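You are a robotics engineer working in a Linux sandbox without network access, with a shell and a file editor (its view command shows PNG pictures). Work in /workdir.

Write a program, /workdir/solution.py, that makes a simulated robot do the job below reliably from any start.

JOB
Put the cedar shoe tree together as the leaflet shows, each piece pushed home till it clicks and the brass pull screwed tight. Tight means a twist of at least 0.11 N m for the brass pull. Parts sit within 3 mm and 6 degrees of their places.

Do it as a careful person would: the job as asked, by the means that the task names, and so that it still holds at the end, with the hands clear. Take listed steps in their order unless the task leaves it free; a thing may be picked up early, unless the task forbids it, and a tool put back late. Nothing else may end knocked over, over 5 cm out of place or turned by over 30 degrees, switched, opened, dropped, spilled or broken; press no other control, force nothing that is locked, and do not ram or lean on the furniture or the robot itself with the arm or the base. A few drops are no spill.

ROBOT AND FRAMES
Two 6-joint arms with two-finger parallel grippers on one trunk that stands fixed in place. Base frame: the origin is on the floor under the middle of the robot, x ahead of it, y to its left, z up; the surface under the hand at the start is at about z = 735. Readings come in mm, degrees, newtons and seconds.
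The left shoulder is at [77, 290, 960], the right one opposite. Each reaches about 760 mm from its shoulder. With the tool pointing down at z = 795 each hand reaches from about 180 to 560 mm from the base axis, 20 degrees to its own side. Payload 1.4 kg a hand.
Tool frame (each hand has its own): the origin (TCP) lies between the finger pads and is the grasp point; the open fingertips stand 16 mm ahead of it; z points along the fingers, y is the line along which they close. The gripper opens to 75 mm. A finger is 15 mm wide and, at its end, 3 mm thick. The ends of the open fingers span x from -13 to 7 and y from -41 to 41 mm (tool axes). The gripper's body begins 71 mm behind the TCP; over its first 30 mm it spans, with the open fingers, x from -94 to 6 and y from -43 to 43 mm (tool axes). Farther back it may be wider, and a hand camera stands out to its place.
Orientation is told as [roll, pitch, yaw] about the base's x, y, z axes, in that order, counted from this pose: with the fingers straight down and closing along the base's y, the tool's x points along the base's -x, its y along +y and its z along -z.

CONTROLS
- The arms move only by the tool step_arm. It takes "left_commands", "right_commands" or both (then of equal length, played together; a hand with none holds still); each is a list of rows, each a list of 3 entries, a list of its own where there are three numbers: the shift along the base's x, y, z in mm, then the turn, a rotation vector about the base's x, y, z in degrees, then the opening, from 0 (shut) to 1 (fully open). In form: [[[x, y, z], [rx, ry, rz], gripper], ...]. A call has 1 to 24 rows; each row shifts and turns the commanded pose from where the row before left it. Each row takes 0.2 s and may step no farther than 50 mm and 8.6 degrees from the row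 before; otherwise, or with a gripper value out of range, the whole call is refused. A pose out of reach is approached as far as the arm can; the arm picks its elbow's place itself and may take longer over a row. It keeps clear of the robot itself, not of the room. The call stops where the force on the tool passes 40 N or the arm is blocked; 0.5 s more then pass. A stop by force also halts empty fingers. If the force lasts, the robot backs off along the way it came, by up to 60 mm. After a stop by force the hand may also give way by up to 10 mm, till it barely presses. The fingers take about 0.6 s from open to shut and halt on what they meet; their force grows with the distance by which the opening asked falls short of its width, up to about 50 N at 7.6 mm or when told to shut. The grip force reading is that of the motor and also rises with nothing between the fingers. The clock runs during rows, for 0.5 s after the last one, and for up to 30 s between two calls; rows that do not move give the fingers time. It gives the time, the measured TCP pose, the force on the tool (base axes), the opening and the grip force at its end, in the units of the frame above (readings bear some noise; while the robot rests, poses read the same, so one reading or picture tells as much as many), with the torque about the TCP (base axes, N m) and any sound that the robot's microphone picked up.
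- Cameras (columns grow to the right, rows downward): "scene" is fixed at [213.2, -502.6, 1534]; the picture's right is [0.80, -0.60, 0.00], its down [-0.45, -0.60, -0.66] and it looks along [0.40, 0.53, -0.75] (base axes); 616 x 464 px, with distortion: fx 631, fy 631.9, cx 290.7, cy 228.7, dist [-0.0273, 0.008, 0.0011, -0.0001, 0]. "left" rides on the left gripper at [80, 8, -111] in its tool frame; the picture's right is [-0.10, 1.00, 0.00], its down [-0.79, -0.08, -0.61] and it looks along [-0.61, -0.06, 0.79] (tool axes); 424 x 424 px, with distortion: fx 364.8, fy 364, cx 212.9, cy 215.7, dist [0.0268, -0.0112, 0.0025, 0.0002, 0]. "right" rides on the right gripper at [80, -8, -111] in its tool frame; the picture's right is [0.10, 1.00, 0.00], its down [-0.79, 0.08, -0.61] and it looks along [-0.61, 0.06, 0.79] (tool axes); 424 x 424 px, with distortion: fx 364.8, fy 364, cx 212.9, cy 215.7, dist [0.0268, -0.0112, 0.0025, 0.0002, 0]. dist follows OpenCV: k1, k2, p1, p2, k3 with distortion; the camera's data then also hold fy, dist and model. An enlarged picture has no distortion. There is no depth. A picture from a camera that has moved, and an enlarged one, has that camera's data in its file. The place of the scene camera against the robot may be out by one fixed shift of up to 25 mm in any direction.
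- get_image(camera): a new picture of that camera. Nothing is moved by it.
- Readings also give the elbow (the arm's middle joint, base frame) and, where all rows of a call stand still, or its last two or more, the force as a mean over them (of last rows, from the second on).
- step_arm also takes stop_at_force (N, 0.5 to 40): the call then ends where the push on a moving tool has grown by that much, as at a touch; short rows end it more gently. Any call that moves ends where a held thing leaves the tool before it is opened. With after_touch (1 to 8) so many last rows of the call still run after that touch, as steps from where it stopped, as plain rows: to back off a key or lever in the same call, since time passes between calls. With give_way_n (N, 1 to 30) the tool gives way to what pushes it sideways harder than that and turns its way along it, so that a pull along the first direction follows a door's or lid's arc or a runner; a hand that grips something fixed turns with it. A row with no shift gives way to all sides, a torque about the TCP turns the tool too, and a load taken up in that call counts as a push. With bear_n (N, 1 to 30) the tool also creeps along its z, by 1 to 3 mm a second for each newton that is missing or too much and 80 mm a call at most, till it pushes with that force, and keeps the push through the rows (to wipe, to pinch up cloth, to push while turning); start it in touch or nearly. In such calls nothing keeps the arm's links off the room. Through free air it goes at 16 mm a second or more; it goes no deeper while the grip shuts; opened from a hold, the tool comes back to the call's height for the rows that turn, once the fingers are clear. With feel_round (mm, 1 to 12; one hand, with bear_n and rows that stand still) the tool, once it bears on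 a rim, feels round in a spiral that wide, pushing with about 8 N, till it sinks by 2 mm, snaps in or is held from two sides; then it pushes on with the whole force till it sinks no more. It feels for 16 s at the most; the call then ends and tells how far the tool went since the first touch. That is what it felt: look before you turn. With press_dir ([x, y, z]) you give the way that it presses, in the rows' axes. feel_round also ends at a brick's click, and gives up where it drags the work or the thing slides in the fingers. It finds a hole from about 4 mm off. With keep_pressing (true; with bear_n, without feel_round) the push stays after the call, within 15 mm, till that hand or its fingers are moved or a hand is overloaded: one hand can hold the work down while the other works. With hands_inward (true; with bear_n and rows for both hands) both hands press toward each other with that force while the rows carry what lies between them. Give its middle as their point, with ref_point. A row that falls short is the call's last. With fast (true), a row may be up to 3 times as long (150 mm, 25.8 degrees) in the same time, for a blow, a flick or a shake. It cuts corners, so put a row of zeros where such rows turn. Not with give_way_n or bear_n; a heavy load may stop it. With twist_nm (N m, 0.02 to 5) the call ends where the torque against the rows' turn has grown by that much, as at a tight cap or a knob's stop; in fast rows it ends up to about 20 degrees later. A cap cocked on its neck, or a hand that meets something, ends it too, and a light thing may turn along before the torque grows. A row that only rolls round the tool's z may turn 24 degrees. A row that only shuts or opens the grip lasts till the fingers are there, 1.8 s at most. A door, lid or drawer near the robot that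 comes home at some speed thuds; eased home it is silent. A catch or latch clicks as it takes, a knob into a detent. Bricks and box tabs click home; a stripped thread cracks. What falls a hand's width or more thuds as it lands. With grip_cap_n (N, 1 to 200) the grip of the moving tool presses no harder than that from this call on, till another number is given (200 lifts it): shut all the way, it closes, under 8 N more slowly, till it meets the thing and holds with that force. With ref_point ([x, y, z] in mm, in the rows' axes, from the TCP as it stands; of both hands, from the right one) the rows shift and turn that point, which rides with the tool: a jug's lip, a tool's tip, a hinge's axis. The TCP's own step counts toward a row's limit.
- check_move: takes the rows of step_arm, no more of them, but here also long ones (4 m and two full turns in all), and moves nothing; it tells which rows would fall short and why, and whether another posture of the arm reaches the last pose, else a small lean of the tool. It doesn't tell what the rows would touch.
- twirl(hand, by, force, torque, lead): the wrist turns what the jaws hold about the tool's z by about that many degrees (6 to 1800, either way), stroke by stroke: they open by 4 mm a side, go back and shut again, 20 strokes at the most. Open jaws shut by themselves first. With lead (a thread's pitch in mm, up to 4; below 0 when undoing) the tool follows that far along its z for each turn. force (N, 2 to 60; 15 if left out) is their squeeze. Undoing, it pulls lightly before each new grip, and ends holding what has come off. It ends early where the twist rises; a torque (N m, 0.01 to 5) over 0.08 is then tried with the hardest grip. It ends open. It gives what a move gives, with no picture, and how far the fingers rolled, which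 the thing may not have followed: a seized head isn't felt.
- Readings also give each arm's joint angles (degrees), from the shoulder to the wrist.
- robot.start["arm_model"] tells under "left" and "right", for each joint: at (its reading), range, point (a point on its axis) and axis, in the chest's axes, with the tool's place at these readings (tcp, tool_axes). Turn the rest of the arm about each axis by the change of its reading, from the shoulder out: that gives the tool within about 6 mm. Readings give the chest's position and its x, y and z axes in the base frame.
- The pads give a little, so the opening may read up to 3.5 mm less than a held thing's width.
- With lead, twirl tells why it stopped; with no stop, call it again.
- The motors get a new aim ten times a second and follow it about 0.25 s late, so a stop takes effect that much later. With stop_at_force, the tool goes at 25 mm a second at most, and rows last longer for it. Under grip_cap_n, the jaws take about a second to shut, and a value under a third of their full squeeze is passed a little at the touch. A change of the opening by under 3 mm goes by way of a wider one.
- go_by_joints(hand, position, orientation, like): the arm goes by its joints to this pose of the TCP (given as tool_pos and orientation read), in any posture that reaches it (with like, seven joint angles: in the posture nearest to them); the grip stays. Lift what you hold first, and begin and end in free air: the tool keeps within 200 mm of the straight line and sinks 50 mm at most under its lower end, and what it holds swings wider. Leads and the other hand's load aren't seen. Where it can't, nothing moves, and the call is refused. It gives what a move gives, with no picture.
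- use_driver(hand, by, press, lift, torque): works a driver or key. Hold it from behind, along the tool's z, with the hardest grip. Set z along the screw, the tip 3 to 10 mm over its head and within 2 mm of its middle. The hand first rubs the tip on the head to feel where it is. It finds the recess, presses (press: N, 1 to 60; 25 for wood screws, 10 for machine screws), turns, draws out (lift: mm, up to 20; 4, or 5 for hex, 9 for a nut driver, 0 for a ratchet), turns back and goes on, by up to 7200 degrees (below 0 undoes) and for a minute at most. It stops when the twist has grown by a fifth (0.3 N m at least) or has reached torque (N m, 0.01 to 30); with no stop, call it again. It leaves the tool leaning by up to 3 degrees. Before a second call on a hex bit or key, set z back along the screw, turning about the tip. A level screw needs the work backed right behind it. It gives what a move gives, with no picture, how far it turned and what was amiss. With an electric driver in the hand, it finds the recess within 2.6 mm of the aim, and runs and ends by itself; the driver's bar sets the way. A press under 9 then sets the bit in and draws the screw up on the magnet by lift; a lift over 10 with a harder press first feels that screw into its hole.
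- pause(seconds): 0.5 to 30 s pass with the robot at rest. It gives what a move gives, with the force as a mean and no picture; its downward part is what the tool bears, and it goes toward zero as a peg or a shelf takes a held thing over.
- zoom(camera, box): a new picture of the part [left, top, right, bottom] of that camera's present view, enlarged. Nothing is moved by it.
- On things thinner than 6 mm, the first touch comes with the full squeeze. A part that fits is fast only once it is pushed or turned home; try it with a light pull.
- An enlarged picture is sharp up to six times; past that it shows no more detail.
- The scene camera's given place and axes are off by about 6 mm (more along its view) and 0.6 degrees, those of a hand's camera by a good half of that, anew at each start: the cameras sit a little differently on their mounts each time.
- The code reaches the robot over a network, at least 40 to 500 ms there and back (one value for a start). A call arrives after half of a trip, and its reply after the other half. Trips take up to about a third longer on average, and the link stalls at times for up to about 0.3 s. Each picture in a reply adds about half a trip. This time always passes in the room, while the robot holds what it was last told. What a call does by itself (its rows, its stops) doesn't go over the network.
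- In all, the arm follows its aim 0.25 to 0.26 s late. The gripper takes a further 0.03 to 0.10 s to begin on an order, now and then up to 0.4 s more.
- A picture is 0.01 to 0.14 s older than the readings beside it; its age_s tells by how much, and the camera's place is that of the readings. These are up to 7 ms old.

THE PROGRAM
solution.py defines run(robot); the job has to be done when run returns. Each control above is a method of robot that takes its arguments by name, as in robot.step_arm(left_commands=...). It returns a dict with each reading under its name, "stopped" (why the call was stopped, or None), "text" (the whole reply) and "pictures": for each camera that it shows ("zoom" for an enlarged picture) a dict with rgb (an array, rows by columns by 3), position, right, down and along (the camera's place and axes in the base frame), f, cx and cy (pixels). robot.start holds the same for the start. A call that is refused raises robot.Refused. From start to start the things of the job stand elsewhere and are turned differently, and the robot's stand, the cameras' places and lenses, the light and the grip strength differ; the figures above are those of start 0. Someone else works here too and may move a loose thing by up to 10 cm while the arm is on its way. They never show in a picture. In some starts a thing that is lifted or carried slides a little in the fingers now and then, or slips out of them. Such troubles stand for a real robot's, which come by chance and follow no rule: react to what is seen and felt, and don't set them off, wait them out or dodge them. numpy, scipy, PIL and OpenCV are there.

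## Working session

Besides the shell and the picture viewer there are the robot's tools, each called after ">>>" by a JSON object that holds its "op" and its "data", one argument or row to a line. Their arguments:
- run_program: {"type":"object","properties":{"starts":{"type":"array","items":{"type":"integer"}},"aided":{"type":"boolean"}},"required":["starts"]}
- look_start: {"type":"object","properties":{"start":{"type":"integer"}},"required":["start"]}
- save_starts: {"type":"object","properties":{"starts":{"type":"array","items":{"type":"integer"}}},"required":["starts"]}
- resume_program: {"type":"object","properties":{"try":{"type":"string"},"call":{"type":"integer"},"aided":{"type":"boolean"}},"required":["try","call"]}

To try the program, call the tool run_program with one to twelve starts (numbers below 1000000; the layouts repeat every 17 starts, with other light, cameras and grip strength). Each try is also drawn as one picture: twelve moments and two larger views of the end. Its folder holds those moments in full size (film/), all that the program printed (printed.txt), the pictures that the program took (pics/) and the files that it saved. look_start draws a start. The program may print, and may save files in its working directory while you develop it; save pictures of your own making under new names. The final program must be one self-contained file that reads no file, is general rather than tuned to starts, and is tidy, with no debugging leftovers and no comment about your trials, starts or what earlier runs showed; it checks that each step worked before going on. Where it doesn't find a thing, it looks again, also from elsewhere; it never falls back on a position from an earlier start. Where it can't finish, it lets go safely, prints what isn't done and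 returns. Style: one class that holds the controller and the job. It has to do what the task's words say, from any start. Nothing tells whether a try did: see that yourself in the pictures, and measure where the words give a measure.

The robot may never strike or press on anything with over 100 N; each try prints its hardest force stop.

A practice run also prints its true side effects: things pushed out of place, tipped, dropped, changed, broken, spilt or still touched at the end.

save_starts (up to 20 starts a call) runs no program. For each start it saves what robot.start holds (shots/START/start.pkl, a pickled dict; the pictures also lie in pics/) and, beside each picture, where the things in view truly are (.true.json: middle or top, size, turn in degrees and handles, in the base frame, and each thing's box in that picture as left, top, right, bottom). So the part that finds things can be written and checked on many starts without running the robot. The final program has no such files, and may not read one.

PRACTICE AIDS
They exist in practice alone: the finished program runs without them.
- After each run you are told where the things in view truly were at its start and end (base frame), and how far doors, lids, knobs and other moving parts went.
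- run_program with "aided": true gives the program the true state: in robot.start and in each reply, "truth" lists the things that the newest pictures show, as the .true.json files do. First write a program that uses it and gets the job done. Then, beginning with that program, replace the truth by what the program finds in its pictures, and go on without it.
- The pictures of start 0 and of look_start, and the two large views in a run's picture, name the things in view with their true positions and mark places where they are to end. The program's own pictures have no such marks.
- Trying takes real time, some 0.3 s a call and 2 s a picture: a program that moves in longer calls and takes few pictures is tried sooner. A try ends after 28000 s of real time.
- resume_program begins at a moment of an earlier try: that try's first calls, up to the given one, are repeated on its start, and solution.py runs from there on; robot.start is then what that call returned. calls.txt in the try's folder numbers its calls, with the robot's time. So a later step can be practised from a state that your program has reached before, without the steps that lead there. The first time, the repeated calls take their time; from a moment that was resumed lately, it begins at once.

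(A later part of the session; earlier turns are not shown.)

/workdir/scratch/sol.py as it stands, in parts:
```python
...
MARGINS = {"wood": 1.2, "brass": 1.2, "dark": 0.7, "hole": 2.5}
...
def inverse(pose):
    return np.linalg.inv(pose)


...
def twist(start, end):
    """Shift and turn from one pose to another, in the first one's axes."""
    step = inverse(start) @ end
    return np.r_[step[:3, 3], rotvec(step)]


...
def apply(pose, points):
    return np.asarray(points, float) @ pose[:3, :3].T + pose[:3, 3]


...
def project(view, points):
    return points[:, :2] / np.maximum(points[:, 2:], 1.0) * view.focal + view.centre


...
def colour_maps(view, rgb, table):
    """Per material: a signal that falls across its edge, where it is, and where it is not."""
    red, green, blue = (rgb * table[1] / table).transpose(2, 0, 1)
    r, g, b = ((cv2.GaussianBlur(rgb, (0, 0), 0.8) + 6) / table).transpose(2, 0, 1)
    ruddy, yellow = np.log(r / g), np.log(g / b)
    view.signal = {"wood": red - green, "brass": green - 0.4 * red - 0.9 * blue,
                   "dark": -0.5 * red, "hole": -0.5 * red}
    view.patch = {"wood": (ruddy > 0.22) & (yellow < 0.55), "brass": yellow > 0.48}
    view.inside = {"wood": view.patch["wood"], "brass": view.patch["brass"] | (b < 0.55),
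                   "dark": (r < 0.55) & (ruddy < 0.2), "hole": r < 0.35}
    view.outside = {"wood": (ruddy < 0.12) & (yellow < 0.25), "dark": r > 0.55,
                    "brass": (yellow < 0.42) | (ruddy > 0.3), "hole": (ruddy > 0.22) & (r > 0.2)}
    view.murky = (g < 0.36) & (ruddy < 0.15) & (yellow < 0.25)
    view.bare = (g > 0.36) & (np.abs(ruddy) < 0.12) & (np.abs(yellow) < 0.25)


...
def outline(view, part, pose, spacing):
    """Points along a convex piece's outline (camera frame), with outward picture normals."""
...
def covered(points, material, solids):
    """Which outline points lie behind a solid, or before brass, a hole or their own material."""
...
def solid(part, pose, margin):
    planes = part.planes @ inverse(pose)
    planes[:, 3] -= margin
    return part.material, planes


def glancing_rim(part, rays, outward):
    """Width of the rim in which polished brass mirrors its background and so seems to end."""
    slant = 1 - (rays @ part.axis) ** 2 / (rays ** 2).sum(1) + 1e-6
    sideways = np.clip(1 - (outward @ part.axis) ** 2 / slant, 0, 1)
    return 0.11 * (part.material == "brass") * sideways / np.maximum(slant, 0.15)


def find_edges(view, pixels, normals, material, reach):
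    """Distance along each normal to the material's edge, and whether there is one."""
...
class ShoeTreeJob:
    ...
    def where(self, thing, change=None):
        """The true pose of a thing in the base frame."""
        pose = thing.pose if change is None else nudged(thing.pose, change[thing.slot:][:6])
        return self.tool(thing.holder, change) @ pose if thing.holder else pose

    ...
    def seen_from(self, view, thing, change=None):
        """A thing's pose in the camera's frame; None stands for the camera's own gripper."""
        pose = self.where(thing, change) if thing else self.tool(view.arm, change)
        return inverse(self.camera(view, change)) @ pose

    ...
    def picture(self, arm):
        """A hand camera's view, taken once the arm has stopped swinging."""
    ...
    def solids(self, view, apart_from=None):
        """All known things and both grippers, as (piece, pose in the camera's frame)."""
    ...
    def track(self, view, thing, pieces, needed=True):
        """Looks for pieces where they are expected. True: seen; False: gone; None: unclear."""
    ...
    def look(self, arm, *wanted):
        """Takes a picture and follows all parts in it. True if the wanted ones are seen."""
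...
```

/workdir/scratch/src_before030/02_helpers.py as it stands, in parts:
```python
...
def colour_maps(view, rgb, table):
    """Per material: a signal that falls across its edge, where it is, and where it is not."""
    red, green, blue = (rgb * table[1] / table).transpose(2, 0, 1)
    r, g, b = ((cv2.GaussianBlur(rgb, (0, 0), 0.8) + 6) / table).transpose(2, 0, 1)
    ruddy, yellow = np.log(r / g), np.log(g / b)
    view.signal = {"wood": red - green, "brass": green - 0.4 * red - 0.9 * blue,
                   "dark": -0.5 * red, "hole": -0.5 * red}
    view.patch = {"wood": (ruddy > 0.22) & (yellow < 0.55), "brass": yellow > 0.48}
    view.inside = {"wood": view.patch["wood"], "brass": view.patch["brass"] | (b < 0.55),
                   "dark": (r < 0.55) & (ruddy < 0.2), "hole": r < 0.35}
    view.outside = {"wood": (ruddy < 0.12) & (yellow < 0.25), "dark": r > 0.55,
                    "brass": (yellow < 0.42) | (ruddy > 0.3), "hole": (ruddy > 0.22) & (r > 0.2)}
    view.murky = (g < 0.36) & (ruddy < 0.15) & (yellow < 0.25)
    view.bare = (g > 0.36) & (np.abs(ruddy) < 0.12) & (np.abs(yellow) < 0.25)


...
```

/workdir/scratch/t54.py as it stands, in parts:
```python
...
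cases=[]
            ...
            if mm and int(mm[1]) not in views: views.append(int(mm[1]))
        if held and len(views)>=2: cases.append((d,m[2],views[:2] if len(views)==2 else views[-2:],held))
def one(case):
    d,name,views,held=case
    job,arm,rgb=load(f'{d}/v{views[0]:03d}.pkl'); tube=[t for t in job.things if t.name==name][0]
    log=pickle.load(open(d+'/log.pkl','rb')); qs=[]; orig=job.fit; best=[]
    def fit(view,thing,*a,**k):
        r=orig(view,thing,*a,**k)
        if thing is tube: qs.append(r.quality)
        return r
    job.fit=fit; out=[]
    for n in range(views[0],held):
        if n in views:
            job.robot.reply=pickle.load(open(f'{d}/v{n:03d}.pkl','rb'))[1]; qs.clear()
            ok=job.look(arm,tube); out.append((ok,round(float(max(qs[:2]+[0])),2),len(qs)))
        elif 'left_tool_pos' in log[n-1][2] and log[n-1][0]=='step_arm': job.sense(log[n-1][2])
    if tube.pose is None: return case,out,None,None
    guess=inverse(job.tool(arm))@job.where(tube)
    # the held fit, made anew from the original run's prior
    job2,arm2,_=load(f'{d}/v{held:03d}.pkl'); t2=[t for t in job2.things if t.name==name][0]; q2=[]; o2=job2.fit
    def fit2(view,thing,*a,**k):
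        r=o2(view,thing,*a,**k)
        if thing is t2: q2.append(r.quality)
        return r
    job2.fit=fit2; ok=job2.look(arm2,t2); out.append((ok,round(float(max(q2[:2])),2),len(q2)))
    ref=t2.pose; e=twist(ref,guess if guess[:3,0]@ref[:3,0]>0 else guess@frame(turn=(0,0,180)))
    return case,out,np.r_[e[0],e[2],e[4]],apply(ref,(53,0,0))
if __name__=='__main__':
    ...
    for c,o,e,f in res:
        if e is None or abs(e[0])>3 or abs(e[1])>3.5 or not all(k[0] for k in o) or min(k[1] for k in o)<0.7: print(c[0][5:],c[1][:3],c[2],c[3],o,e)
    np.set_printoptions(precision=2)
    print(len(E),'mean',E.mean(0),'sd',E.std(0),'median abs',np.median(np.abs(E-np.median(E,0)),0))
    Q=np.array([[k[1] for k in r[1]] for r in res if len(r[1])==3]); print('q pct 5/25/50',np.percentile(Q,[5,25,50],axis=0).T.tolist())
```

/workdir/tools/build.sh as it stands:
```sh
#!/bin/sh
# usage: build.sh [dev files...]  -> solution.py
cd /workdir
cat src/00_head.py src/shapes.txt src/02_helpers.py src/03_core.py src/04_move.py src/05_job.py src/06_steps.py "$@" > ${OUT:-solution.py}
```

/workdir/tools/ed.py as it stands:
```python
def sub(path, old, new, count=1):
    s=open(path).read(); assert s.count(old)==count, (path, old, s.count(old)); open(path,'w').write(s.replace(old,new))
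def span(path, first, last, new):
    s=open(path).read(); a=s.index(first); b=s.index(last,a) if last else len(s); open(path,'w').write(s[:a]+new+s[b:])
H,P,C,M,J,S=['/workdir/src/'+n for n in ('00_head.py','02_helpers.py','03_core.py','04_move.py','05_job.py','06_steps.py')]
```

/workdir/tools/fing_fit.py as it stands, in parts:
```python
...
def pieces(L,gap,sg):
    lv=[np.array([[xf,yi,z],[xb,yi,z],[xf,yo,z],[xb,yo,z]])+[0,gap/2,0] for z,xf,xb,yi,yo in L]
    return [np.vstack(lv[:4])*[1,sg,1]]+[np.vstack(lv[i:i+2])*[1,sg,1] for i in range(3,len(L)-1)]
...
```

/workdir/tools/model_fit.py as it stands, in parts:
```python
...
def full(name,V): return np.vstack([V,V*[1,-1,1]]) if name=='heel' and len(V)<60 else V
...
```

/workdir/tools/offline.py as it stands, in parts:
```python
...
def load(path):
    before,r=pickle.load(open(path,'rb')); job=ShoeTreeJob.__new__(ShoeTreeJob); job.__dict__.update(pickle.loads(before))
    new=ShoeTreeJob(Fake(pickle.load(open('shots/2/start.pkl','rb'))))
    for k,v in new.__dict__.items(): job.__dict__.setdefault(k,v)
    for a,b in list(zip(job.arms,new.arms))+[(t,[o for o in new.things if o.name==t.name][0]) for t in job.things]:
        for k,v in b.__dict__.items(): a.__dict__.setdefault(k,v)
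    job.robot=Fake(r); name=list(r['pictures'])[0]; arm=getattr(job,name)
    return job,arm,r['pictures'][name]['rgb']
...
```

View /workdir/scratch/a.png

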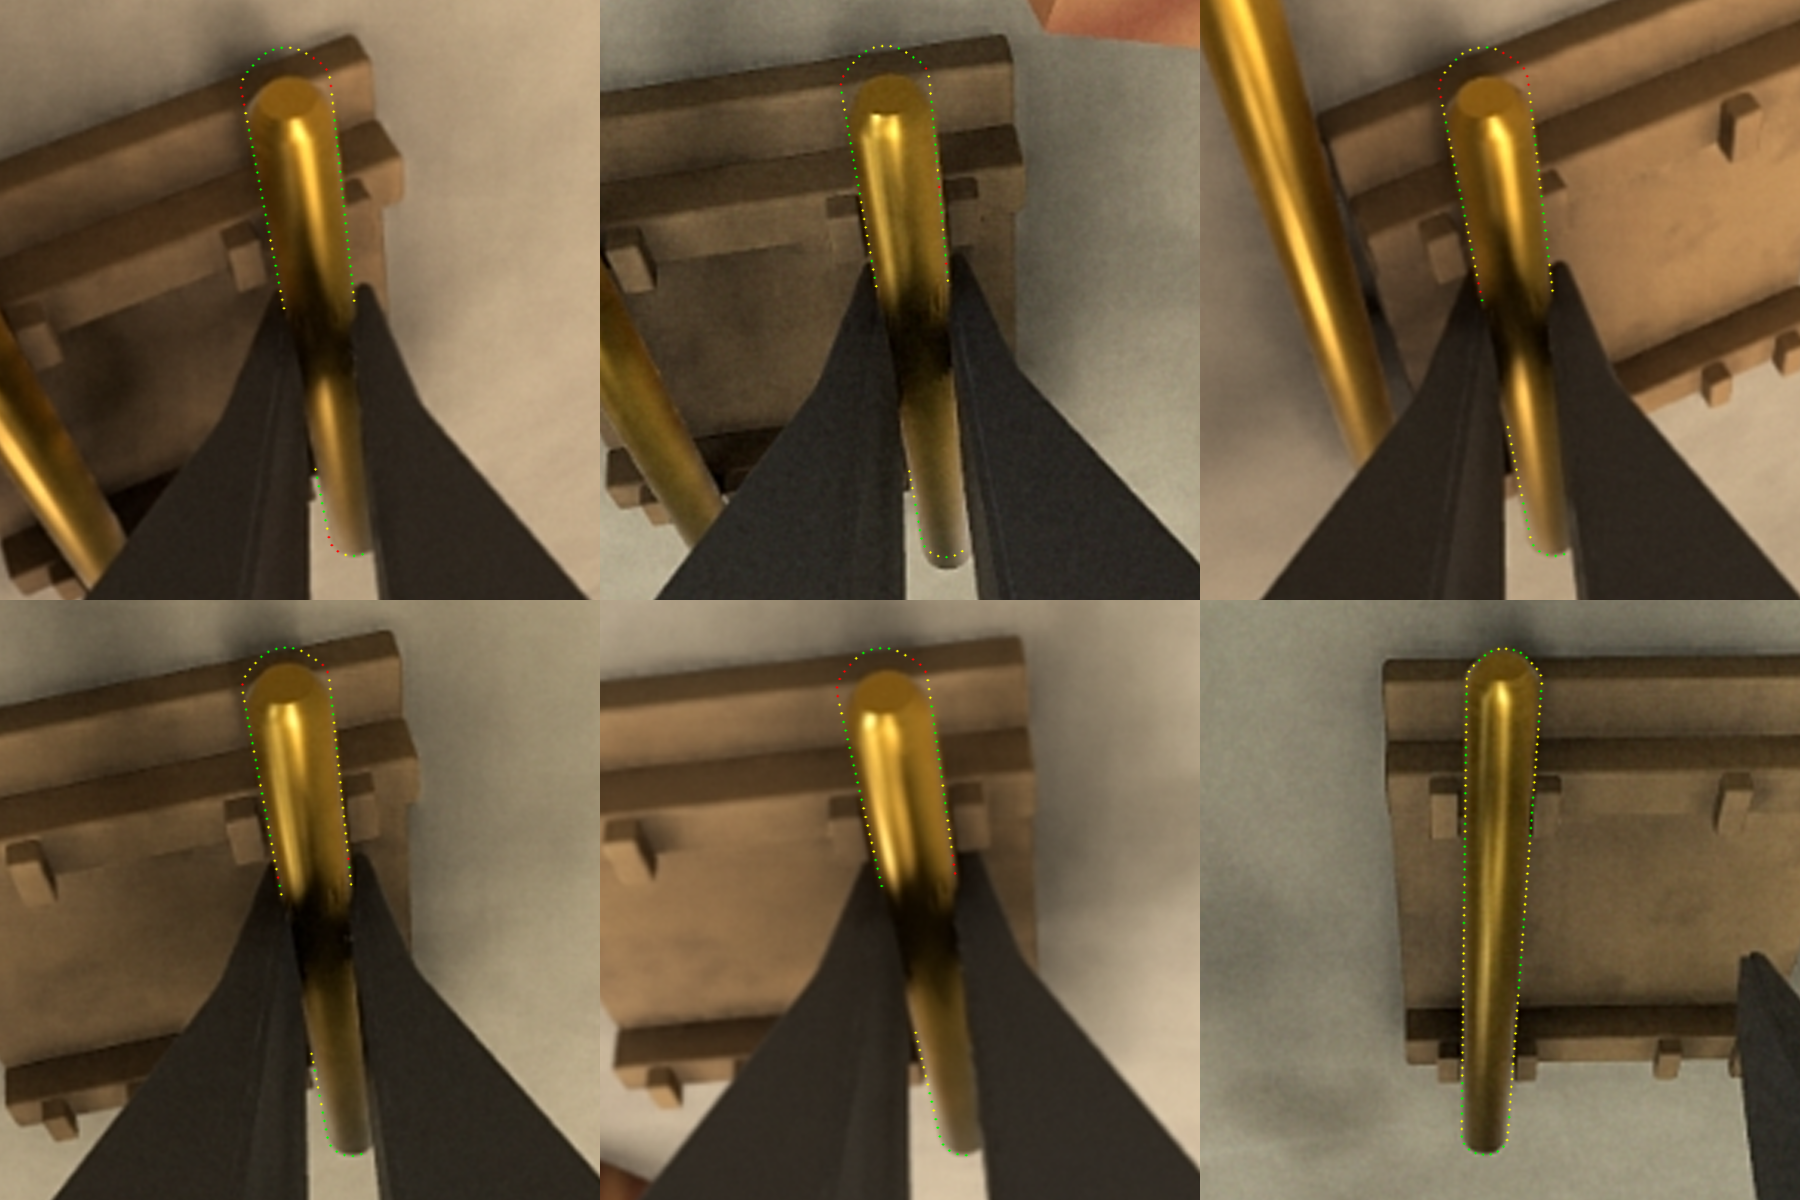

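```bash
cd /workdir; cat > scratch/t55.py <<'E'
import sys,re,glob; sys.path.insert(0,'tools'); sys.path.insert(0,'scratch')
from offline import *
res=pickle.load(open('scratch/t54_old.pkl','rb'))
A={'rear':[],'side':[],'front':[],'beech':[],'beechdark':[]}
for (d,name,views,held),out,e,f in res:
    if e is None or out[2][1]<0.9 or abs(e[0])>1.2: continue
    for n in (views[0],views[1],held):
        job,arm,rgb=load(f'{d}/v{n:03d}.pkl'); t=[t for t in job.things if t.name==name][0]; view=job.picture(arm)
        if not job.track(view,t,t.pieces): continue
        r,g,b=((cv2.GaussianBlur(rgb.astype(np.float32),(0,0),0.8)+6)/arm.table_colour).transpose(2,0,1)
        F=np.dstack([np.log(g/b),np.log(r/g),b,g]); pose=job.seen_from(view,t)
        P,N=outline(view,t.pieces[0],pose,2); px=project(view,P)
        others=[solid(p,q,MARGINS[p.material]) for p,q in job.solids(view,t)]
        keep=((px>9)&(px<view.size-10)).all(1)&~covered(P,'brass',others); P,N,px=P[keep],N[keep],px[keep]
        x=apply(inverse(pose),P)[:,0]*np.sign(-inverse(pose)[0,3])
        def at(k):
            c,rw=(px+N*k).round().astype(int).T; return F[rw,c]
        a,b_=at(-3),at(-2); ins=np.where((a[:,0]-a[:,1]>b_[:,0]-b_[:,1])[:,None],a,b_); o=at(4)
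        tag=np.full((len(x),1),(n==held)*1.)
        ins=np.c_[ins,tag]; o=np.c_[o,tag]
        A['rear'].append(ins[x<-51]); A['front'].append(ins[x>51]); A['side'].append(ins[abs(x)<40]); s=(abs(x)<35)
        A['beech'].append(o[s&(o[:,3]>0.4)]); A['beechdark'].append(o[s&(o[:,3]<=0.4)])
np.set_printoptions(precision=2)
for k,v in A.items():
    v=np.vstack(v)
    for h in (0,1):
        w=v[v[:,4]==h]; pc=[2,10,50,90,98]
        print(k,h,len(w),'yellow',np.percentile(w[:,0],pc),'ruddy',np.percentile(w[:,1],pc),'y-r',np.percentile(w[:,0]-w[:,1],pc),'y-2r',np.percentile(w[:,0]-2*w[:,1],pc),'b',np.percentile(w[:,2],pc))
pickle.dump(A,open('scratch/t55.pkl','wb'))
im=np.full((700,1400,3),255,np.uint8)
for k,col in (('side',(0,200,255)),('rear',(0,128,0)),('beech',(200,200,200)),('beechdark',(60,60,60)),('front',(0,0,255))):
    for y,r,b,g,h in np.vstack(A[k]): cv2.circle(im,(int(100+y*900),int(600-r*1500)),1,col,-1)
for v in np.arange(0,1.4,.1): cv2.line(im,(int(100+v*900),590),(int(100+v*900),610),0,1); cv2.line(im,(90,int(600-v*1500)),(110,int(600-v*1500)),0,1)
cv2.imwrite('scratch/a.png',im)
E
python3 scratch/t55.py
```

```text
rear 0 991 yellow [0.76 0.86 1.03 1.14 1.2 ] ruddy [0.2  0.22 0.24 0.26 0.28] y-r [0.54 0.64 0.79 0.89 0.95] y-2r [0.32 0.4  0.55 0.65 0.71] b [0.12 0.14 0.17 0.22 0.26]
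rear 1 825 yellow [0.71 0.81 1.06 1.17 1.23] ruddy [0.21 0.22 0.25 0.26 0.28] y-r [0.49 0.58 0.8  0.92 0.97] y-2r [0.26 0.35 0.55 0.67 0.71] b [0.12 0.14 0.17 0.22 0.25]
side 0 6605 yellow [0.39 0.54 0.87 1.05 1.18] ruddy [0.14 0.17 0.22 0.25 0.29] y-r [0.25 0.36 0.65 0.81 0.92] y-2r [0.09 0.18 0.42 0.58 0.67] b [0.1  0.14 0.2  0.3  0.4 ]
side 1 1884 yellow [0.23 0.33 0.87 1.   1.14] ruddy [0.09 0.14 0.22 0.26 0.29] y-r [0.12 0.19 0.64 0.77 0.88] y-2r [0.01 0.06 0.41 0.53 0.63] b [0.1  0.13 0.2  0.35 0.43]
front 0 669 yellow [0.19 0.24 0.36 0.49 0.57] ruddy [0.06 0.08 0.11 0.16 0.21] y-r [0.1  0.14 0.25 0.36 0.42] y-2r [-0.01  0.03  0.13  0.25  0.31] b [0.19 0.22 0.3  0.44 0.55]
front 1 270 yellow [0.1  0.12 0.16 0.22 0.28] ruddy [-0.02  0.01  0.05  0.1   0.12] y-r [0.06 0.07 0.11 0.17 0.21] y-2r [-0.03 -0.    0.05  0.15  0.2 ] b [0.28 0.31 0.38 0.49 0.57]
beech 0 4266 yellow [-0.01  0.15  0.21  0.24  0.25] ruddy [0.   0.11 0.14 0.16 0.16] y-r [-0.01  0.03  0.07  0.09  0.11] y-2r [-0.12 -0.1  -0.07 -0.03 -0.  ] b [0.33 0.35 0.43 0.57 0.78]
beech 1 425 yellow [-0.02  0.    0.18  0.21  0.22] ruddy [-0.01 -0.    0.13  0.15  0.16] y-r [-0.02 -0.    0.04  0.07  0.09] y-2r [-0.13 -0.11 -0.07  0.    0.03] b [0.33 0.35 0.39 0.65 0.87]
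beechdark 0 1488 yellow [0.18 0.21 0.31 0.47 0.55] ruddy [0.12 0.14 0.19 0.26 0.3 ] y-r [0.04 0.06 0.12 0.23 0.29] y-2r [-0.19 -0.12 -0.06 -0.    0.07] b [0.07 0.09 0.18 0.3  0.32]
beechdark 1 989 yellow [0.04 0.09 0.18 0.26 0.36] ruddy [0.02 0.06 0.13 0.17 0.21] y-r [-0.04  0.01  0.06  0.12  0.19] y-2r [-0.19 -0.13 -0.06  0.01  0.06] b [0.07 0.09 0.19 0.31 0.33]
```

View /workdir/scratch/a.png

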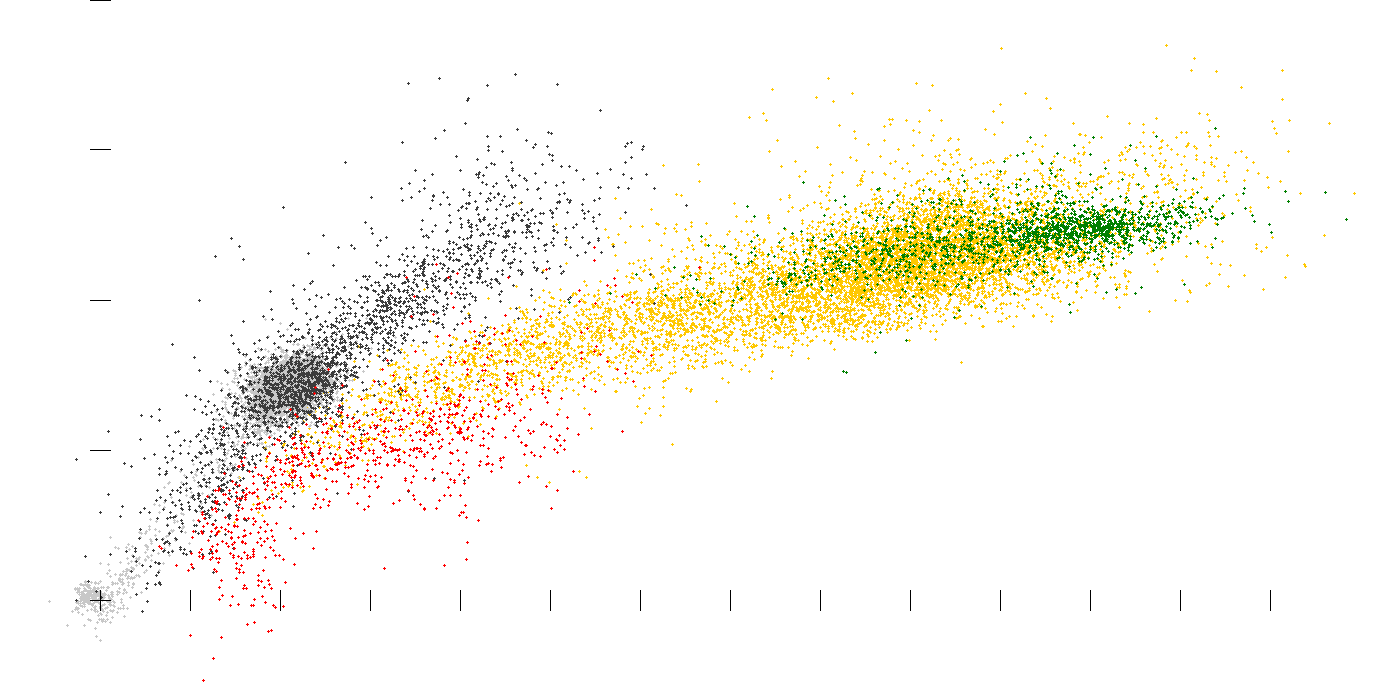

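```bash
cd /workdir; python3 - <<'E'
import sys; sys.path.insert(0,'tools')
from ed import *
f='scratch/t54.py'
sub(f,"""        if held and len(views)>=2: cases.append((d,m[2],views[:2] if len(views)==2 else views[-2:],held))""",
"""        late=None
        for k in L[i+1:]:
            if 'RECOVER' in k or 'PICK' in k or 'thrust' in k: break
            mm=re.match(r'\\[(\\d+)\\] track left '+m[2]+r' held: True',k)
            if mm: late=int(mm[1])
        if held and late and len(views)>=2: cases.append((d,m[2],views[:2] if len(views)==2 else views[-2:],held,late))""")
sub(f,"d,name,views,held=case","d,name,views,held,late=case")
sub(f,"""    ref=t2.pose; e=""","""    job3,arm3,_=load(f'{d}/v{late:03d}.pkl'); t3=[t for t in job3.things if t.name==name][0]; old=t3.pose; q2=[]; o2=job3.fit; t2p=t2.pose; t2=t3; job3.fit=fit2
    ok=job3.look(arm3,t3); out.append((ok,round(float(max(q2[:2])),2),len(q2)))
    ref=t3.pose; h=twist(ref,t2p); g=apply(inverse(old)@ref,(53,0,0))-(53,0,0); e=""")
sub(f,"return case,out,np.r_[e[0],e[2],e[4]],","return case,out,np.r_[e[0],e[2],e[4],h[0],h[2],h[4],g],")
sub(f,"if len(r[1])==3","if len(r[1])==4")
sub(f,"abs(e[1])>3.5 or","abs(e[1])>3.5 or abs(e[3:]).max()>1.5 or")
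E
python3 scratch/t54.py old
python3 - <<'E'
import sys; sys.path.insert(0,'/workdir/tools')
from ed import *
sub(P,'''    view.inside = {"wood": view.patch["wood"], "brass": view.patch["brass"] | (b < 0.55),
                   "dark": (r < 0.55) & (ruddy < 0.2), "hole": r < 0.35}''','''    view.inside = {"wood": view.patch["wood"], "dark": (r < 0.55) & (ruddy < 0.2), "hole": r < 0.35,
                   "brass": (yellow > 0.6) | ((b < 0.55) & (yellow > 2 * ruddy))}''')
E
python3 scratch/t54.py new
```

```text
026_start2 fir [86, 88] 93 [(True, 0.59, 4), (True, 0.95, 1), (True, 0.99, 1), (True, 0.98, 1)] [ 0.4 -0.4 -0.1  0.7 -0.3 -0.2 -0.2  0.   0. ]
026_start23 sec [117, 119] 123 [(False, 0.41, 4), (True, 0.29, 4), (True, 0.86, 1), (True, 0.99, 1)] [ 1.6 -0.3 -0.3 -0.   0.3 -0.1  0.   0.1 -0.1]
026_start25 fir [115, 117] 123 [(True, 0.87, 1), (True, 0.97, 1), (True, 0.66, 2), (True, 0.98, 1)] [-1.  -0.2 -1.5 -1.8 -0.3 -2.4 -0.2  0.1  0.1]
026_start25 sec [159, 161] 167 [(True, 0.7, 2), (True, 0.97, 2), (True, 0.89, 2), (True, 0.96, 1)] [-0.4 -0.8 -0.1  2.1 -1.5 -0.9 -0.1  0.1  0. ]
026_start3 fir [76, 78] 84 [(True, 0.88, 1), (True, 0.97, 1), (True, 0.88, 1), (True, 0.99, 1)] [ 1.2 -0.2 -1.5  1.5 -0.3 -1.7 -0.2  0.   0.1]
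026_start30 fir [119, 121] 127 [(True, 0.8, 2), (False, 0.53, 6), (True, 0.93, 1), (True, 0.98, 1)] [-3.4 -0.4 -1.9 -1.3  1.1  0.2  0.3 -0.1 -0.1]
026_start32 fir [81, 83] 88 [(True, 0.85, 1), (True, 0.9, 1), (True, 0.96, 1), (True, 0.96, 1)] [ 1.8 -1.  -0.8  1.8 -0.8 -0.9 -0.2 -0.1  0.1]
026_start32 sec [139, 141] 145 [(True, 0.75, 2), (True, 0.95, 1), (True, 0.98, 1), (True, 0.99, 1)] [-0.1 -1.3 -0.3  1.7 -1.1 -0.6  0.4 -0.  -0.2]
027_start17 fir [200, 202] 206 [(True, 0.71, 2), (True, 0.9, 1), (True, 0.87, 1), (True, 0.96, 1)] [ 0.3  3.1 -5.4  1.1  3.3 -5.7 -0.1 -0.   0. ]
027_start17 sec [261, 263] 267 [(True, 0.69, 2), (True, 0.98, 1), (True, 0.77, 2), (True, 0.94, 1)] [-0.9 -0.4  0.2 -0.3 -0.2 -0.3  0.  -0.   0. ]
027_start18 sec [125, 127] 133 [(True, 0.72, 2), (True, 0.91, 1), (True, 0.89, 1), (True, 0.97, 1)] [-1.7  0.6  0.  -1.6  0.7 -0.3 -0.1 -0.   0.1]
027_start21 fir [86, 88] 94 [(True, 0.84, 2), (True, 0.99, 1), (True, 0.97, 1), (True, 0.99, 1)] [ 1.3 -2.5 -0.7  2.4 -1.5 -1.4 -0.4  0.   0.2]
027_start25 fir [99, 101] 108 [(True, 0.0, 6), (True, 0.76, 2), (True, 0.7, 2), (True, 1.0, 1)] [-3.5 18.5 -7.8 -0.8  3.  -9.3  0.  -0.  -0. ]
027_start25 fir [129, 131] 140 [(True, 0.0, 8), (True, 0.81, 2), (True, 0.68, 2), (True, 0.99, 1)] [-4.2 -0.1 -1.7 -2.7  0.5 -2.3 -0.2  0.1  0.1]
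027_start26 fir [79, 81] 86 [(True, 0.87, 1), (True, 0.87, 1), (True, 0.94, 1), (True, 0.97, 1)] [ 1.7  0.4 -4.3  2.2  1.5 -4.4  0.1 -0.  -0. ]
027_start30 fir [76, 78] 84 [(True, 0.64, 2), (True, 0.93, 1), (True, 0.87, 1), (True, 0.99, 1)] [-2.4  0.   0.  -1.5  0.7  0.1 -0.2 -0.   0.1]
027_start30 sec [123, 125] 130 [(True, 0.73, 2), (True, 0.96, 1), (True, 0.98, 2), (True, 0.99, 1)] [-3.7 -3.9  1.1  0.5 -0.3 -0.3 -0.   0.  -0. ]
027_start31 fir [139, 141] 147 [(True, 0.68, 2), (True, 0.94, 1), (True, 0.97, 1), (True, 1.0, 1)] [ 0.3 -0.8  1.2  0.4 -1.   0.9 -0.2  0.1  0. ]
027_start49 fir [88, 90] 96 [(True, 0.69, 2), (True, 0.99, 1), (True, 0.99, 1), (True, 0.99, 1)] [-0.5  0.2  0.1 -0.1  0.3 -0.1 -0.  -0.  -0. ]
027_start50 fir [90, 92] 97 [(True, 0.9, 2), (True, 0.88, 1), (True, 0.99, 1), (True, 0.99, 1)] [ 3.4 -0.9 -0.8  2.1 -1.1 -1.3 -0.3  0.   0.1]
029_start36 fir [85, 87] 92 [(True, 0.71, 2), (True, 0.93, 1), (True, 0.68, 2), (True, 0.97, 1)] [-1.2 -3.3 -0.1 -1.  -2.8 -0.6 -0.2 -0.1  0.1]
029_start36 sec [145, 147] 153 [(True, 0.78, 2), (True, 0.9, 1), (True, 0.74, 2), (True, 0.99, 1)] [-0.8 -2.1 -0.4 -0.1 -1.4 -1.7  0.   0.1 -0.1]
029_start38 fir [83, 85] 90 [(True, 0.53, 4), (True, 0.92, 1), (True, 0.9, 1), (True, 1.0, 1)] [-0.  -0.5  0.6  0.4 -0.  -0.2 -0.3  0.1  0.1]
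029_start41 fir [92, 94] 99 [(True, 0.52, 6), (True, 0.83, 2), (False, 0.6, 17), (True, 0.99, 1)] [ 2.4 -5.2 -7.3  2.3 -5.3 -7.3 -0.1  0.   0. ]
029_start41 sec [332, 334] 340 [(True, 0.77, 2), (True, 0.79, 2), (True, 0.63, 17), (True, 0.96, 1)] [-0.7 -0.9 -4.4 -0.4 -2.3  2.8  0.1 -0.  -0. ]
029_start42 fir [83, 85] 91 [(True, 0.73, 2), (True, 0.9, 2), (True, 0.89, 2), (True, 0.96, 1)] [-1.4 -1.6 -1.6  2.  -1.3 -1.4 -0.2 -0.   0.1]
029_start42 sec [128, 130] 136 [(True, 0.7, 2), (True, 0.78, 2), (True, 0.76, 2), (True, 0.97, 1)] [-1.8 -0.2 -1.4 -1.3  0.2 -1.8 -0.1 -0.2  0.1]
029_start45 sec [125, 127] 133 [(True, 0.73, 2), (True, 0.9, 1), (True, 0.69, 2), (True, 0.99, 1)] [-1.  -1.2 -0.5 -0.5 -0.7 -1.4 -0.   0.1 -0. ]
029_start66 fir [84, 86] 90 [(True, 0.85, 2), (True, 0.8, 2), (True, 0.96, 1), (True, 0.98, 1)] [ 0.8  0.9 -5.4  1.6  1.4 -5.3  0.  -0.1 -0. ]
029_start66 sec [212, 214] 219 [(True, 0.6, 2), (True, 0.98, 1), (True, 0.86, 1), (True, 0.98, 1)] [-0.   0.1  0.2  0.2  0.1 -0.2 -0.   0.1 -0.1]
71 mean [-0.33 -0.3  -0.67  0.4  -0.24 -0.86 -0.07  0.02  0.01] sd [1.38 2.55 1.71 0.98 1.08 1.74 0.14 0.07 0.07] median abs [0.68 0.5  0.33 0.46 0.38 0.3  0.08 0.04 0.04]
q pct 5/25/50 [[0.525, 0.71, 0.77], [0.785, 0.9, 0.94], [0.68, 0.87, 0.93], [0.96, 0.97, 0.98]]
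026_start2 fir [86, 88] 93 [(True, 0.59, 4), (True, 0.95, 1), (True, 0.99, 1), (True, 0.99, 1)] [ 0.4 -0.4 -0.1  0.7 -0.3 -0.2 -0.2  0.   0. ]
026_start23 sec [117, 119] 123 [(False, 0.46, 4), (True, 0.83, 2), (True, 0.86, 1), (True, 0.99, 1)] [ 0.1  0.6 -0.3 -0.   0.3 -0.1  0.   0.1 -0.1]
026_start25 fir [115, 117] 123 [(True, 0.87, 1), (True, 0.93, 1), (True, 0.69, 2), (True, 0.99, 1)] [-0.9 -0.2 -1.4  1.3 -0.4 -1.1 -0.2  0.1  0.1]
026_start25 sec [159, 161] 167 [(True, 0.73, 2), (True, 0.97, 2), (True, 0.89, 2), (True, 0.98, 1)] [-0.3 -0.8 -0.2  2.  -1.4 -0.9 -0.1  0.1 -0. ]
026_start3 fir [76, 78] 84 [(True, 0.88, 1), (True, 0.97, 1), (True, 0.87, 1), (True, 0.99, 1)] [ 1.2 -0.2 -1.5  1.5 -0.3 -1.7 -0.2  0.   0.1]
026_start30 fir [119, 121] 127 [(True, 0.75, 2), (False, 0.48, 6), (True, 0.92, 1), (True, 0.98, 1)] [-3.5 -0.5 -1.9 -1.3  1.1  0.2  0.3 -0.1 -0.1]
026_start32 fir [81, 83] 88 [(True, 0.85, 1), (True, 0.9, 1), (True, 0.96, 1), (True, 0.99, 1)] [ 1.8 -1.  -0.9  1.9 -0.8 -1.  -0.3  0.1  0.1]
026_start32 sec [139, 141] 145 [(True, 0.76, 2), (True, 0.95, 1), (True, 0.98, 1), (True, 0.97, 1)] [-0.1 -1.3 -0.4  1.7 -1.2 -0.7  0.3  0.2 -0.2]
027_start17 fir [200, 202] 206 [(True, 0.7, 2), (True, 0.86, 1), (True, 0.64, 2), (True, 0.96, 1)] [ 0.3  3.  -5.4  1.1  3.3 -5.6 -0.1 -0.1  0. ]
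027_start17 sec [261, 263] 267 [(True, 0.69, 2), (True, 0.98, 1), (True, 0.75, 2), (True, 0.94, 1)] [-0.9 -0.4  0.1  1.1 -0.8 -0.   0.   0.   0. ]
027_start21 fir [86, 88] 94 [(True, 0.83, 2), (True, 0.99, 1), (True, 0.96, 1), (True, 1.0, 1)] [ 1.3 -2.5 -0.7  2.4 -1.5 -1.4 -0.4  0.1  0.2]
027_start25 fir [99, 101] 108 [(True, 0.0, 6), (True, 0.77, 2), (True, 0.94, 2), (True, 0.98, 1)] [-2.8 18.4 -7.9  0.6  3.7 -8.   0.  -0.  -0. ]
027_start25 fir [129, 131] 140 [(True, 0.0, 8), (True, 0.81, 2), (True, 0.88, 2), (True, 0.99, 1)] [-4.2 -0.1 -1.7  1.9 -0.9 -2.  -0.2  0.1  0.1]
027_start26 fir [79, 81] 86 [(True, 0.87, 1), (True, 0.87, 1), (True, 0.94, 1), (True, 0.98, 1)] [ 1.7  0.4 -4.3  2.2  1.5 -4.3  0.1 -0.  -0. ]
027_start30 fir [76, 78] 84 [(True, 0.68, 2), (True, 0.93, 1), (True, 0.91, 2), (True, 0.99, 1)] [-2.4  0.   0.   0.6 -0.3 -0.1 -0.2 -0.   0.1]
027_start30 sec [123, 125] 130 [(True, 0.69, 2), (True, 0.97, 1), (True, 0.97, 2), (True, 0.99, 1)] [-3.7 -3.9  1.1  0.6 -0.3 -0.3 -0.   0.1 -0. ]
027_start31 fir [139, 141] 147 [(True, 0.68, 2), (True, 0.94, 1), (True, 0.97, 1), (True, 1.0, 1)] [ 0.3 -0.8  1.2  0.4 -1.   0.9 -0.1  0.1  0. ]
027_start50 fir [90, 92] 97 [(True, 0.9, 2), (True, 0.88, 1), (True, 0.99, 1), (True, 0.99, 1)] [ 3.4 -0.9 -0.8  2.1 -1.1 -1.3 -0.3  0.   0.1]
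029_start36 sec [145, 147] 153 [(True, 0.78, 2), (True, 0.9, 1), (True, 0.99, 2), (True, 0.99, 1)] [-0.8 -2.1 -0.4  3.  -2.2 -1.2  0.   0.1 -0.1]
029_start38 fir [83, 85] 90 [(True, 0.53, 4), (True, 0.92, 1), (True, 0.9, 1), (True, 1.0, 1)] [-0.  -0.5  0.6  0.4 -0.  -0.2 -0.3  0.1  0.1]
029_start41 fir [92, 94] 99 [(True, 0.51, 6), (True, 0.87, 2), (True, 0.63, 17), (True, 0.99, 1)] [ 2.5 -5.2 -7.3  2.2 -1.7 -0.1 -0.1  0.   0. ]
029_start41 sec [332, 334] 340 [(True, 0.77, 2), (True, 0.79, 2), (True, 0.92, 2), (True, 0.96, 1)] [-0.7 -0.9 -4.4  3.   0.9 -4.2  0.1 -0.  -0. ]
029_start42 fir [83, 85] 91 [(True, 0.73, 2), (True, 0.9, 2), (True, 0.94, 2), (True, 0.97, 1)] [-1.4 -1.6 -1.6  1.9 -1.3 -0.8 -0.2  0.1  0.1]
029_start42 sec [128, 130] 136 [(True, 0.7, 2), (True, 0.81, 2), (True, 0.87, 2), (True, 0.97, 1)] [-1.8 -0.2 -1.4  2.7 -1.7 -1.9 -0.1 -0.1  0.1]
029_start66 fir [84, 86] 90 [(True, 0.85, 2), (True, 0.8, 2), (True, 0.96, 1), (True, 0.98, 1)] [ 0.7  0.9 -5.4  1.6  1.5 -5.3  0.1 -0.1 -0. ]
029_start66 sec [212, 214] 219 [(True, 0.6, 2), (True, 0.98, 1), (True, 0.86, 1), (True, 0.99, 1)] [ 0.   0.1  0.2  0.2  0.1 -0.2 -0.   0.2 -0.1]
71 mean [-0.33 -0.29 -0.67  0.72 -0.18 -0.76 -0.08  0.04  0.01] sd [1.33 2.54 1.71 0.89 0.92 1.45 0.14 0.07 0.07] median abs [0.65 0.51 0.33 0.52 0.39 0.26 0.08 0.05 0.04]
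q pct 5/25/50 [[0.52, 0.715, 0.77], [0.805, 0.9, 0.94], [0.73, 0.885, 0.94], [0.96, 0.98, 0.99]]
```

```bash
cd /workdir; cat > scratch/t56.py <<'E'
import sys,re,glob; sys.path.insert(0,'tools'); sys.path.insert(0,'scratch')
from offline import *
res=pickle.load(open('scratch/t54_old.pkl','rb'))
im=np.full((900,1500,3),255,np.uint8)
for row,which in enumerate((0,1,2)):
  for (d,name,views,held,late),out,e,f in res[::2]:
    n=(views+[held])[which]
    job,arm,rgb=load(f'{d}/v{n:03d}.pkl'); t=[t for t in job.things if t.name==name][0]; view=job.picture(arm)
    if not job.track(view,t,t.pieces): continue
    pose=job.seen_from(view,t); P,N=outline(view,t.pieces[0],pose,2); px=project(view,P)
    others=[solid(p,q,MARGINS[p.material]) for p,q in job.solids(view,t)]
    keep=((px>9)&(px<view.size-10)).all(1)&~covered(P,'brass',others); P,N,px=P[keep],N[keep],px[keep]
    x=apply(inverse(pose),P)[:,0]*np.sign(-inverse(pose)[0,3])
    off,found=find_edges(view,px,N,'brass',3); off*=P[:,2]/view.focal[0]
    outward=np.c_[N,-(N*P[:,:2]).sum(1)/P[:,2]]@pose[:3,:3]; rim=glancing_rim(t.pieces[0],P@pose[:3,:3],outward)
    ang=np.arctan2(N[:,0],-N[:,1]); u=np.where(x<-50,-50-10*np.cos(ang),np.where(x>50,50-10*np.cos(ang),x))
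    for a,o,f,nn,r in zip(u,off,found,N,rim):
        cv2.circle(im,(int(750+a*12+np.random.randn()*3),int(120+300*row-(o if f else 1.1)*100)),1,(0,0,255) if nn[0]>0 else (255,0,0),-1)
        cv2.circle(im,(int(750+a*12),int(120+300*row+r*100)),1,(0,160,0),-1)
  for v in (-1,0,1): cv2.line(im,(0,120+300*row-100*v),(1500,120+300*row-100*v),(128,128,128),1)
cv2.imwrite('scratch/a.png',im)
E
python3 scratch/t56.py
```

```text
(no output)
```

View /workdir/scratch/a.png

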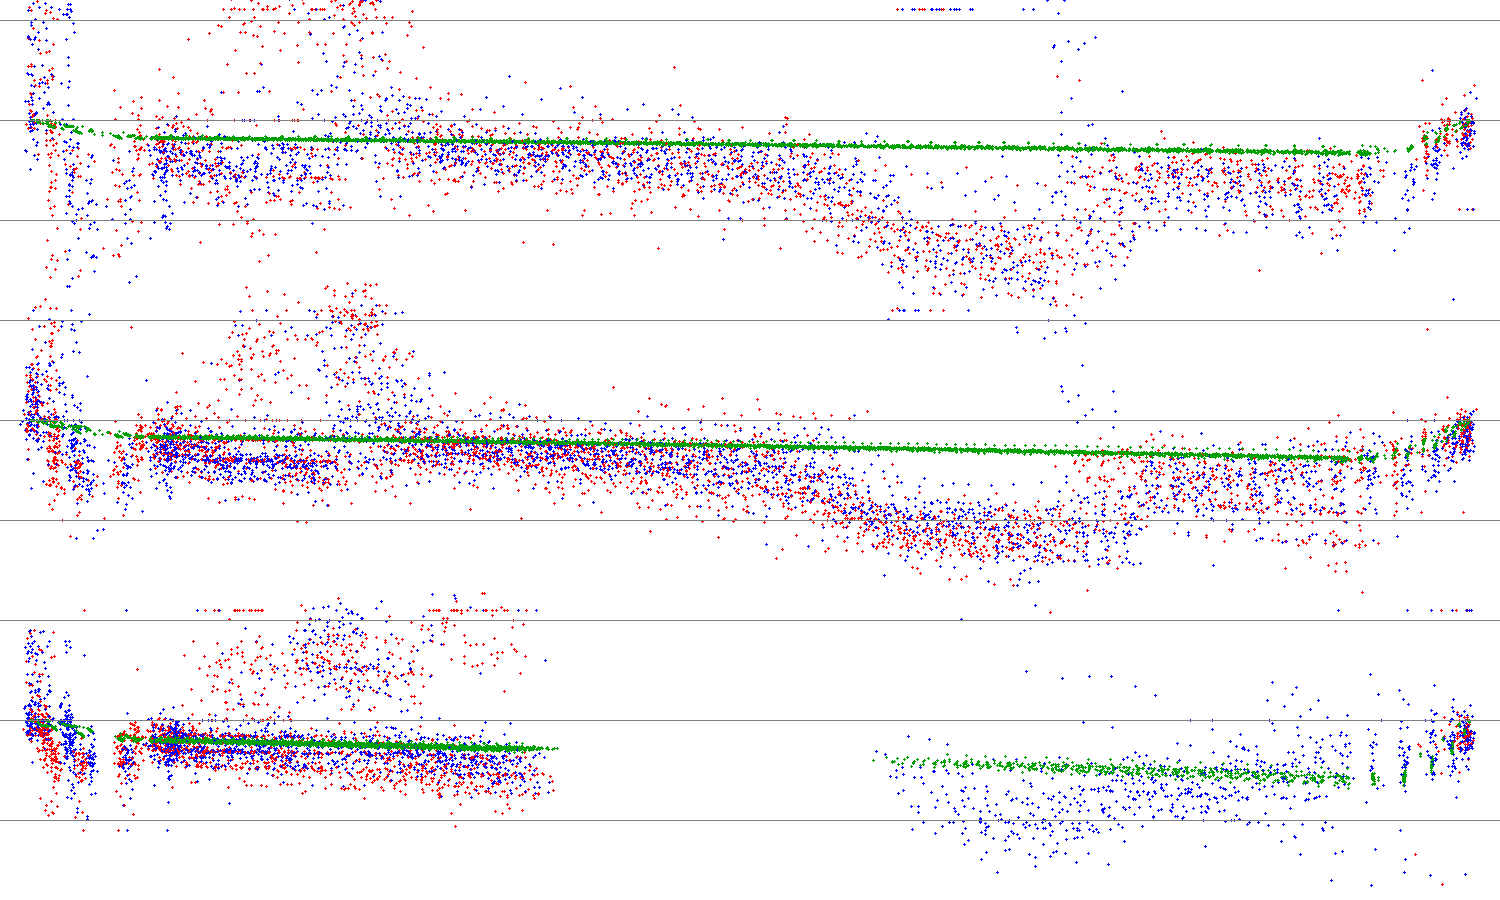

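```bash
cd /workdir; sed -i 's/"brass": green - 0.4 \* red - 0.9 \* blue/"brass": green - 0.27 * red - 0.9 * blue/' src/02_helpers.py; python3 scratch/t56.py; python3 scratch/t54.py new | cut -c1-170
```

```text
026_start23 sec [117, 119] 123 [(True, 0.39, 4), (True, 0.9, 1), (True, 0.93, 1), (True, 0.99, 1)] [-0.   1.2  0.  -0.2  0.3 -0.   0.   0.1 -0. ]
026_start3 fir [76, 78] 84 [(True, 0.93, 1), (True, 0.98, 1), (True, 0.93, 1), (True, 0.99, 1)] [ 1.1 -0.2 -1.6  1.3 -0.3 -1.6 -0.2 -0.   0.1]
026_start30 fir [119, 121] 127 [(True, 0.88, 2), (True, 0.86, 2), (True, 0.95, 1), (True, 0.99, 1)] [ 7.4 -3.3 -2.  -1.4  1.1  0.3  0.3 -0.1 -0.1]
026_start30 sec [254, 256] 262 [(True, 0.77, 2), (True, 0.92, 1), (True, 0.97, 1), (True, 0.99, 1)] [-3.1 -0.3 -0.  -0.5  0.3  0.1 -0.   0.1  0.1]
026_start32 fir [81, 83] 88 [(True, 0.91, 1), (True, 0.99, 1), (True, 1.0, 1), (True, 0.99, 1)] [ 1.7 -0.9 -0.9  1.8 -0.9 -1.2 -0.3  0.1  0.1]
026_start32 sec [139, 141] 145 [(True, 0.86, 1), (True, 1.0, 1), (True, 1.0, 1), (True, 1.0, 1)] [ 0.3 -1.6 -0.2  1.5 -1.1 -0.7  0.4  0.  -0.2]
027_start17 fir [200, 202] 206 [(True, 0.86, 2), (True, 0.96, 1), (True, 0.76, 2), (True, 0.98, 1)] [ 0.4  3.1 -5.5  1.1  3.3 -5.6 -0.2  0.   0.1]
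027_start21 fir [86, 88] 94 [(True, 0.87, 1), (True, 1.0, 1), (True, 1.0, 1), (True, 1.0, 1)] [ 1.  -2.3 -0.6  2.2 -1.4 -1.4 -0.3  0.   0.1]
027_start25 fir [99, 101] 108 [(True, 0.0, 6), (True, 0.89, 1), (True, 0.98, 2), (True, 0.98, 1)] [-2.1 18.1 -7.9  0.   4.2 -8.   0.1 -0.  -0. ]
027_start25 fir [129, 131] 140 [(True, 0.0, 8), (True, 0.9, 2), (True, 0.95, 1), (True, 1.0, 1)] [-4.   0.2 -1.4 -1.7  1.5 -0.6  0.   0.  -0. ]
027_start26 fir [79, 81] 86 [(True, 0.89, 1), (True, 0.99, 1), (True, 0.99, 1), (True, 1.0, 1)] [ 1.4  0.5 -4.3  2.1  1.5 -4.3  0.1 -0.1 -0. ]
027_start30 sec [123, 125] 130 [(True, 0.8, 2), (True, 0.98, 1), (True, 0.99, 2), (True, 0.99, 1)] [-3.8 -3.8  1.2  0.3 -0.1 -0.2  0.  -0.  -0. ]
027_start50 fir [90, 92] 97 [(True, 0.9, 2), (True, 0.96, 1), (True, 1.0, 1), (True, 0.99, 1)] [ 3.1 -0.9 -1.   2.  -1.1 -1.3 -0.2 -0.1  0.1]
029_start36 fir [85, 87] 92 [(True, 0.8, 2), (True, 0.96, 1), (True, 0.98, 2), (True, 1.0, 1)] [-1.3 -3.3 -0.1  2.1 -1.7 -0.9 -0.2 -0.   0.1]
029_start41 fir [92, 94] 99 [(True, 0.52, 6), (True, 0.89, 2), (True, 0.95, 2), (True, 1.0, 1)] [ 2.1 -5.1 -7.3  4.4  0.6 -5.4 -0.   0.   0. ]
029_start41 sec [332, 334] 340 [(True, 0.81, 2), (True, 0.92, 1), (True, 1.0, 2), (True, 1.0, 1)] [-0.1 -1.  -4.4  3.6  0.4 -4.5  0.2 -0.1 -0. ]
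029_start66 fir [84, 86] 90 [(True, 0.9, 1), (True, 0.95, 1), (True, 0.99, 1), (True, 0.99, 1)] [ 1.9  0.4 -5.3  1.5  1.4 -5.4  0.1 -0.1 -0. ]
71 mean [-0.28 -0.29 -0.66  0.41  0.06 -0.74 -0.05  0.02  0.  ] sd [1.57 2.51 1.71 1.01 0.88 1.56 0.13 0.06 0.06] median abs [0.78 0.57 0.3  0.4  0.29 0.32 0.08 0.04 0.04
q pct 5/25/50 [[0.62, 0.81, 0.85], [0.895, 0.95, 0.97], [0.89, 0.95, 0.99], [0.97, 0.985, 0.99]]
```

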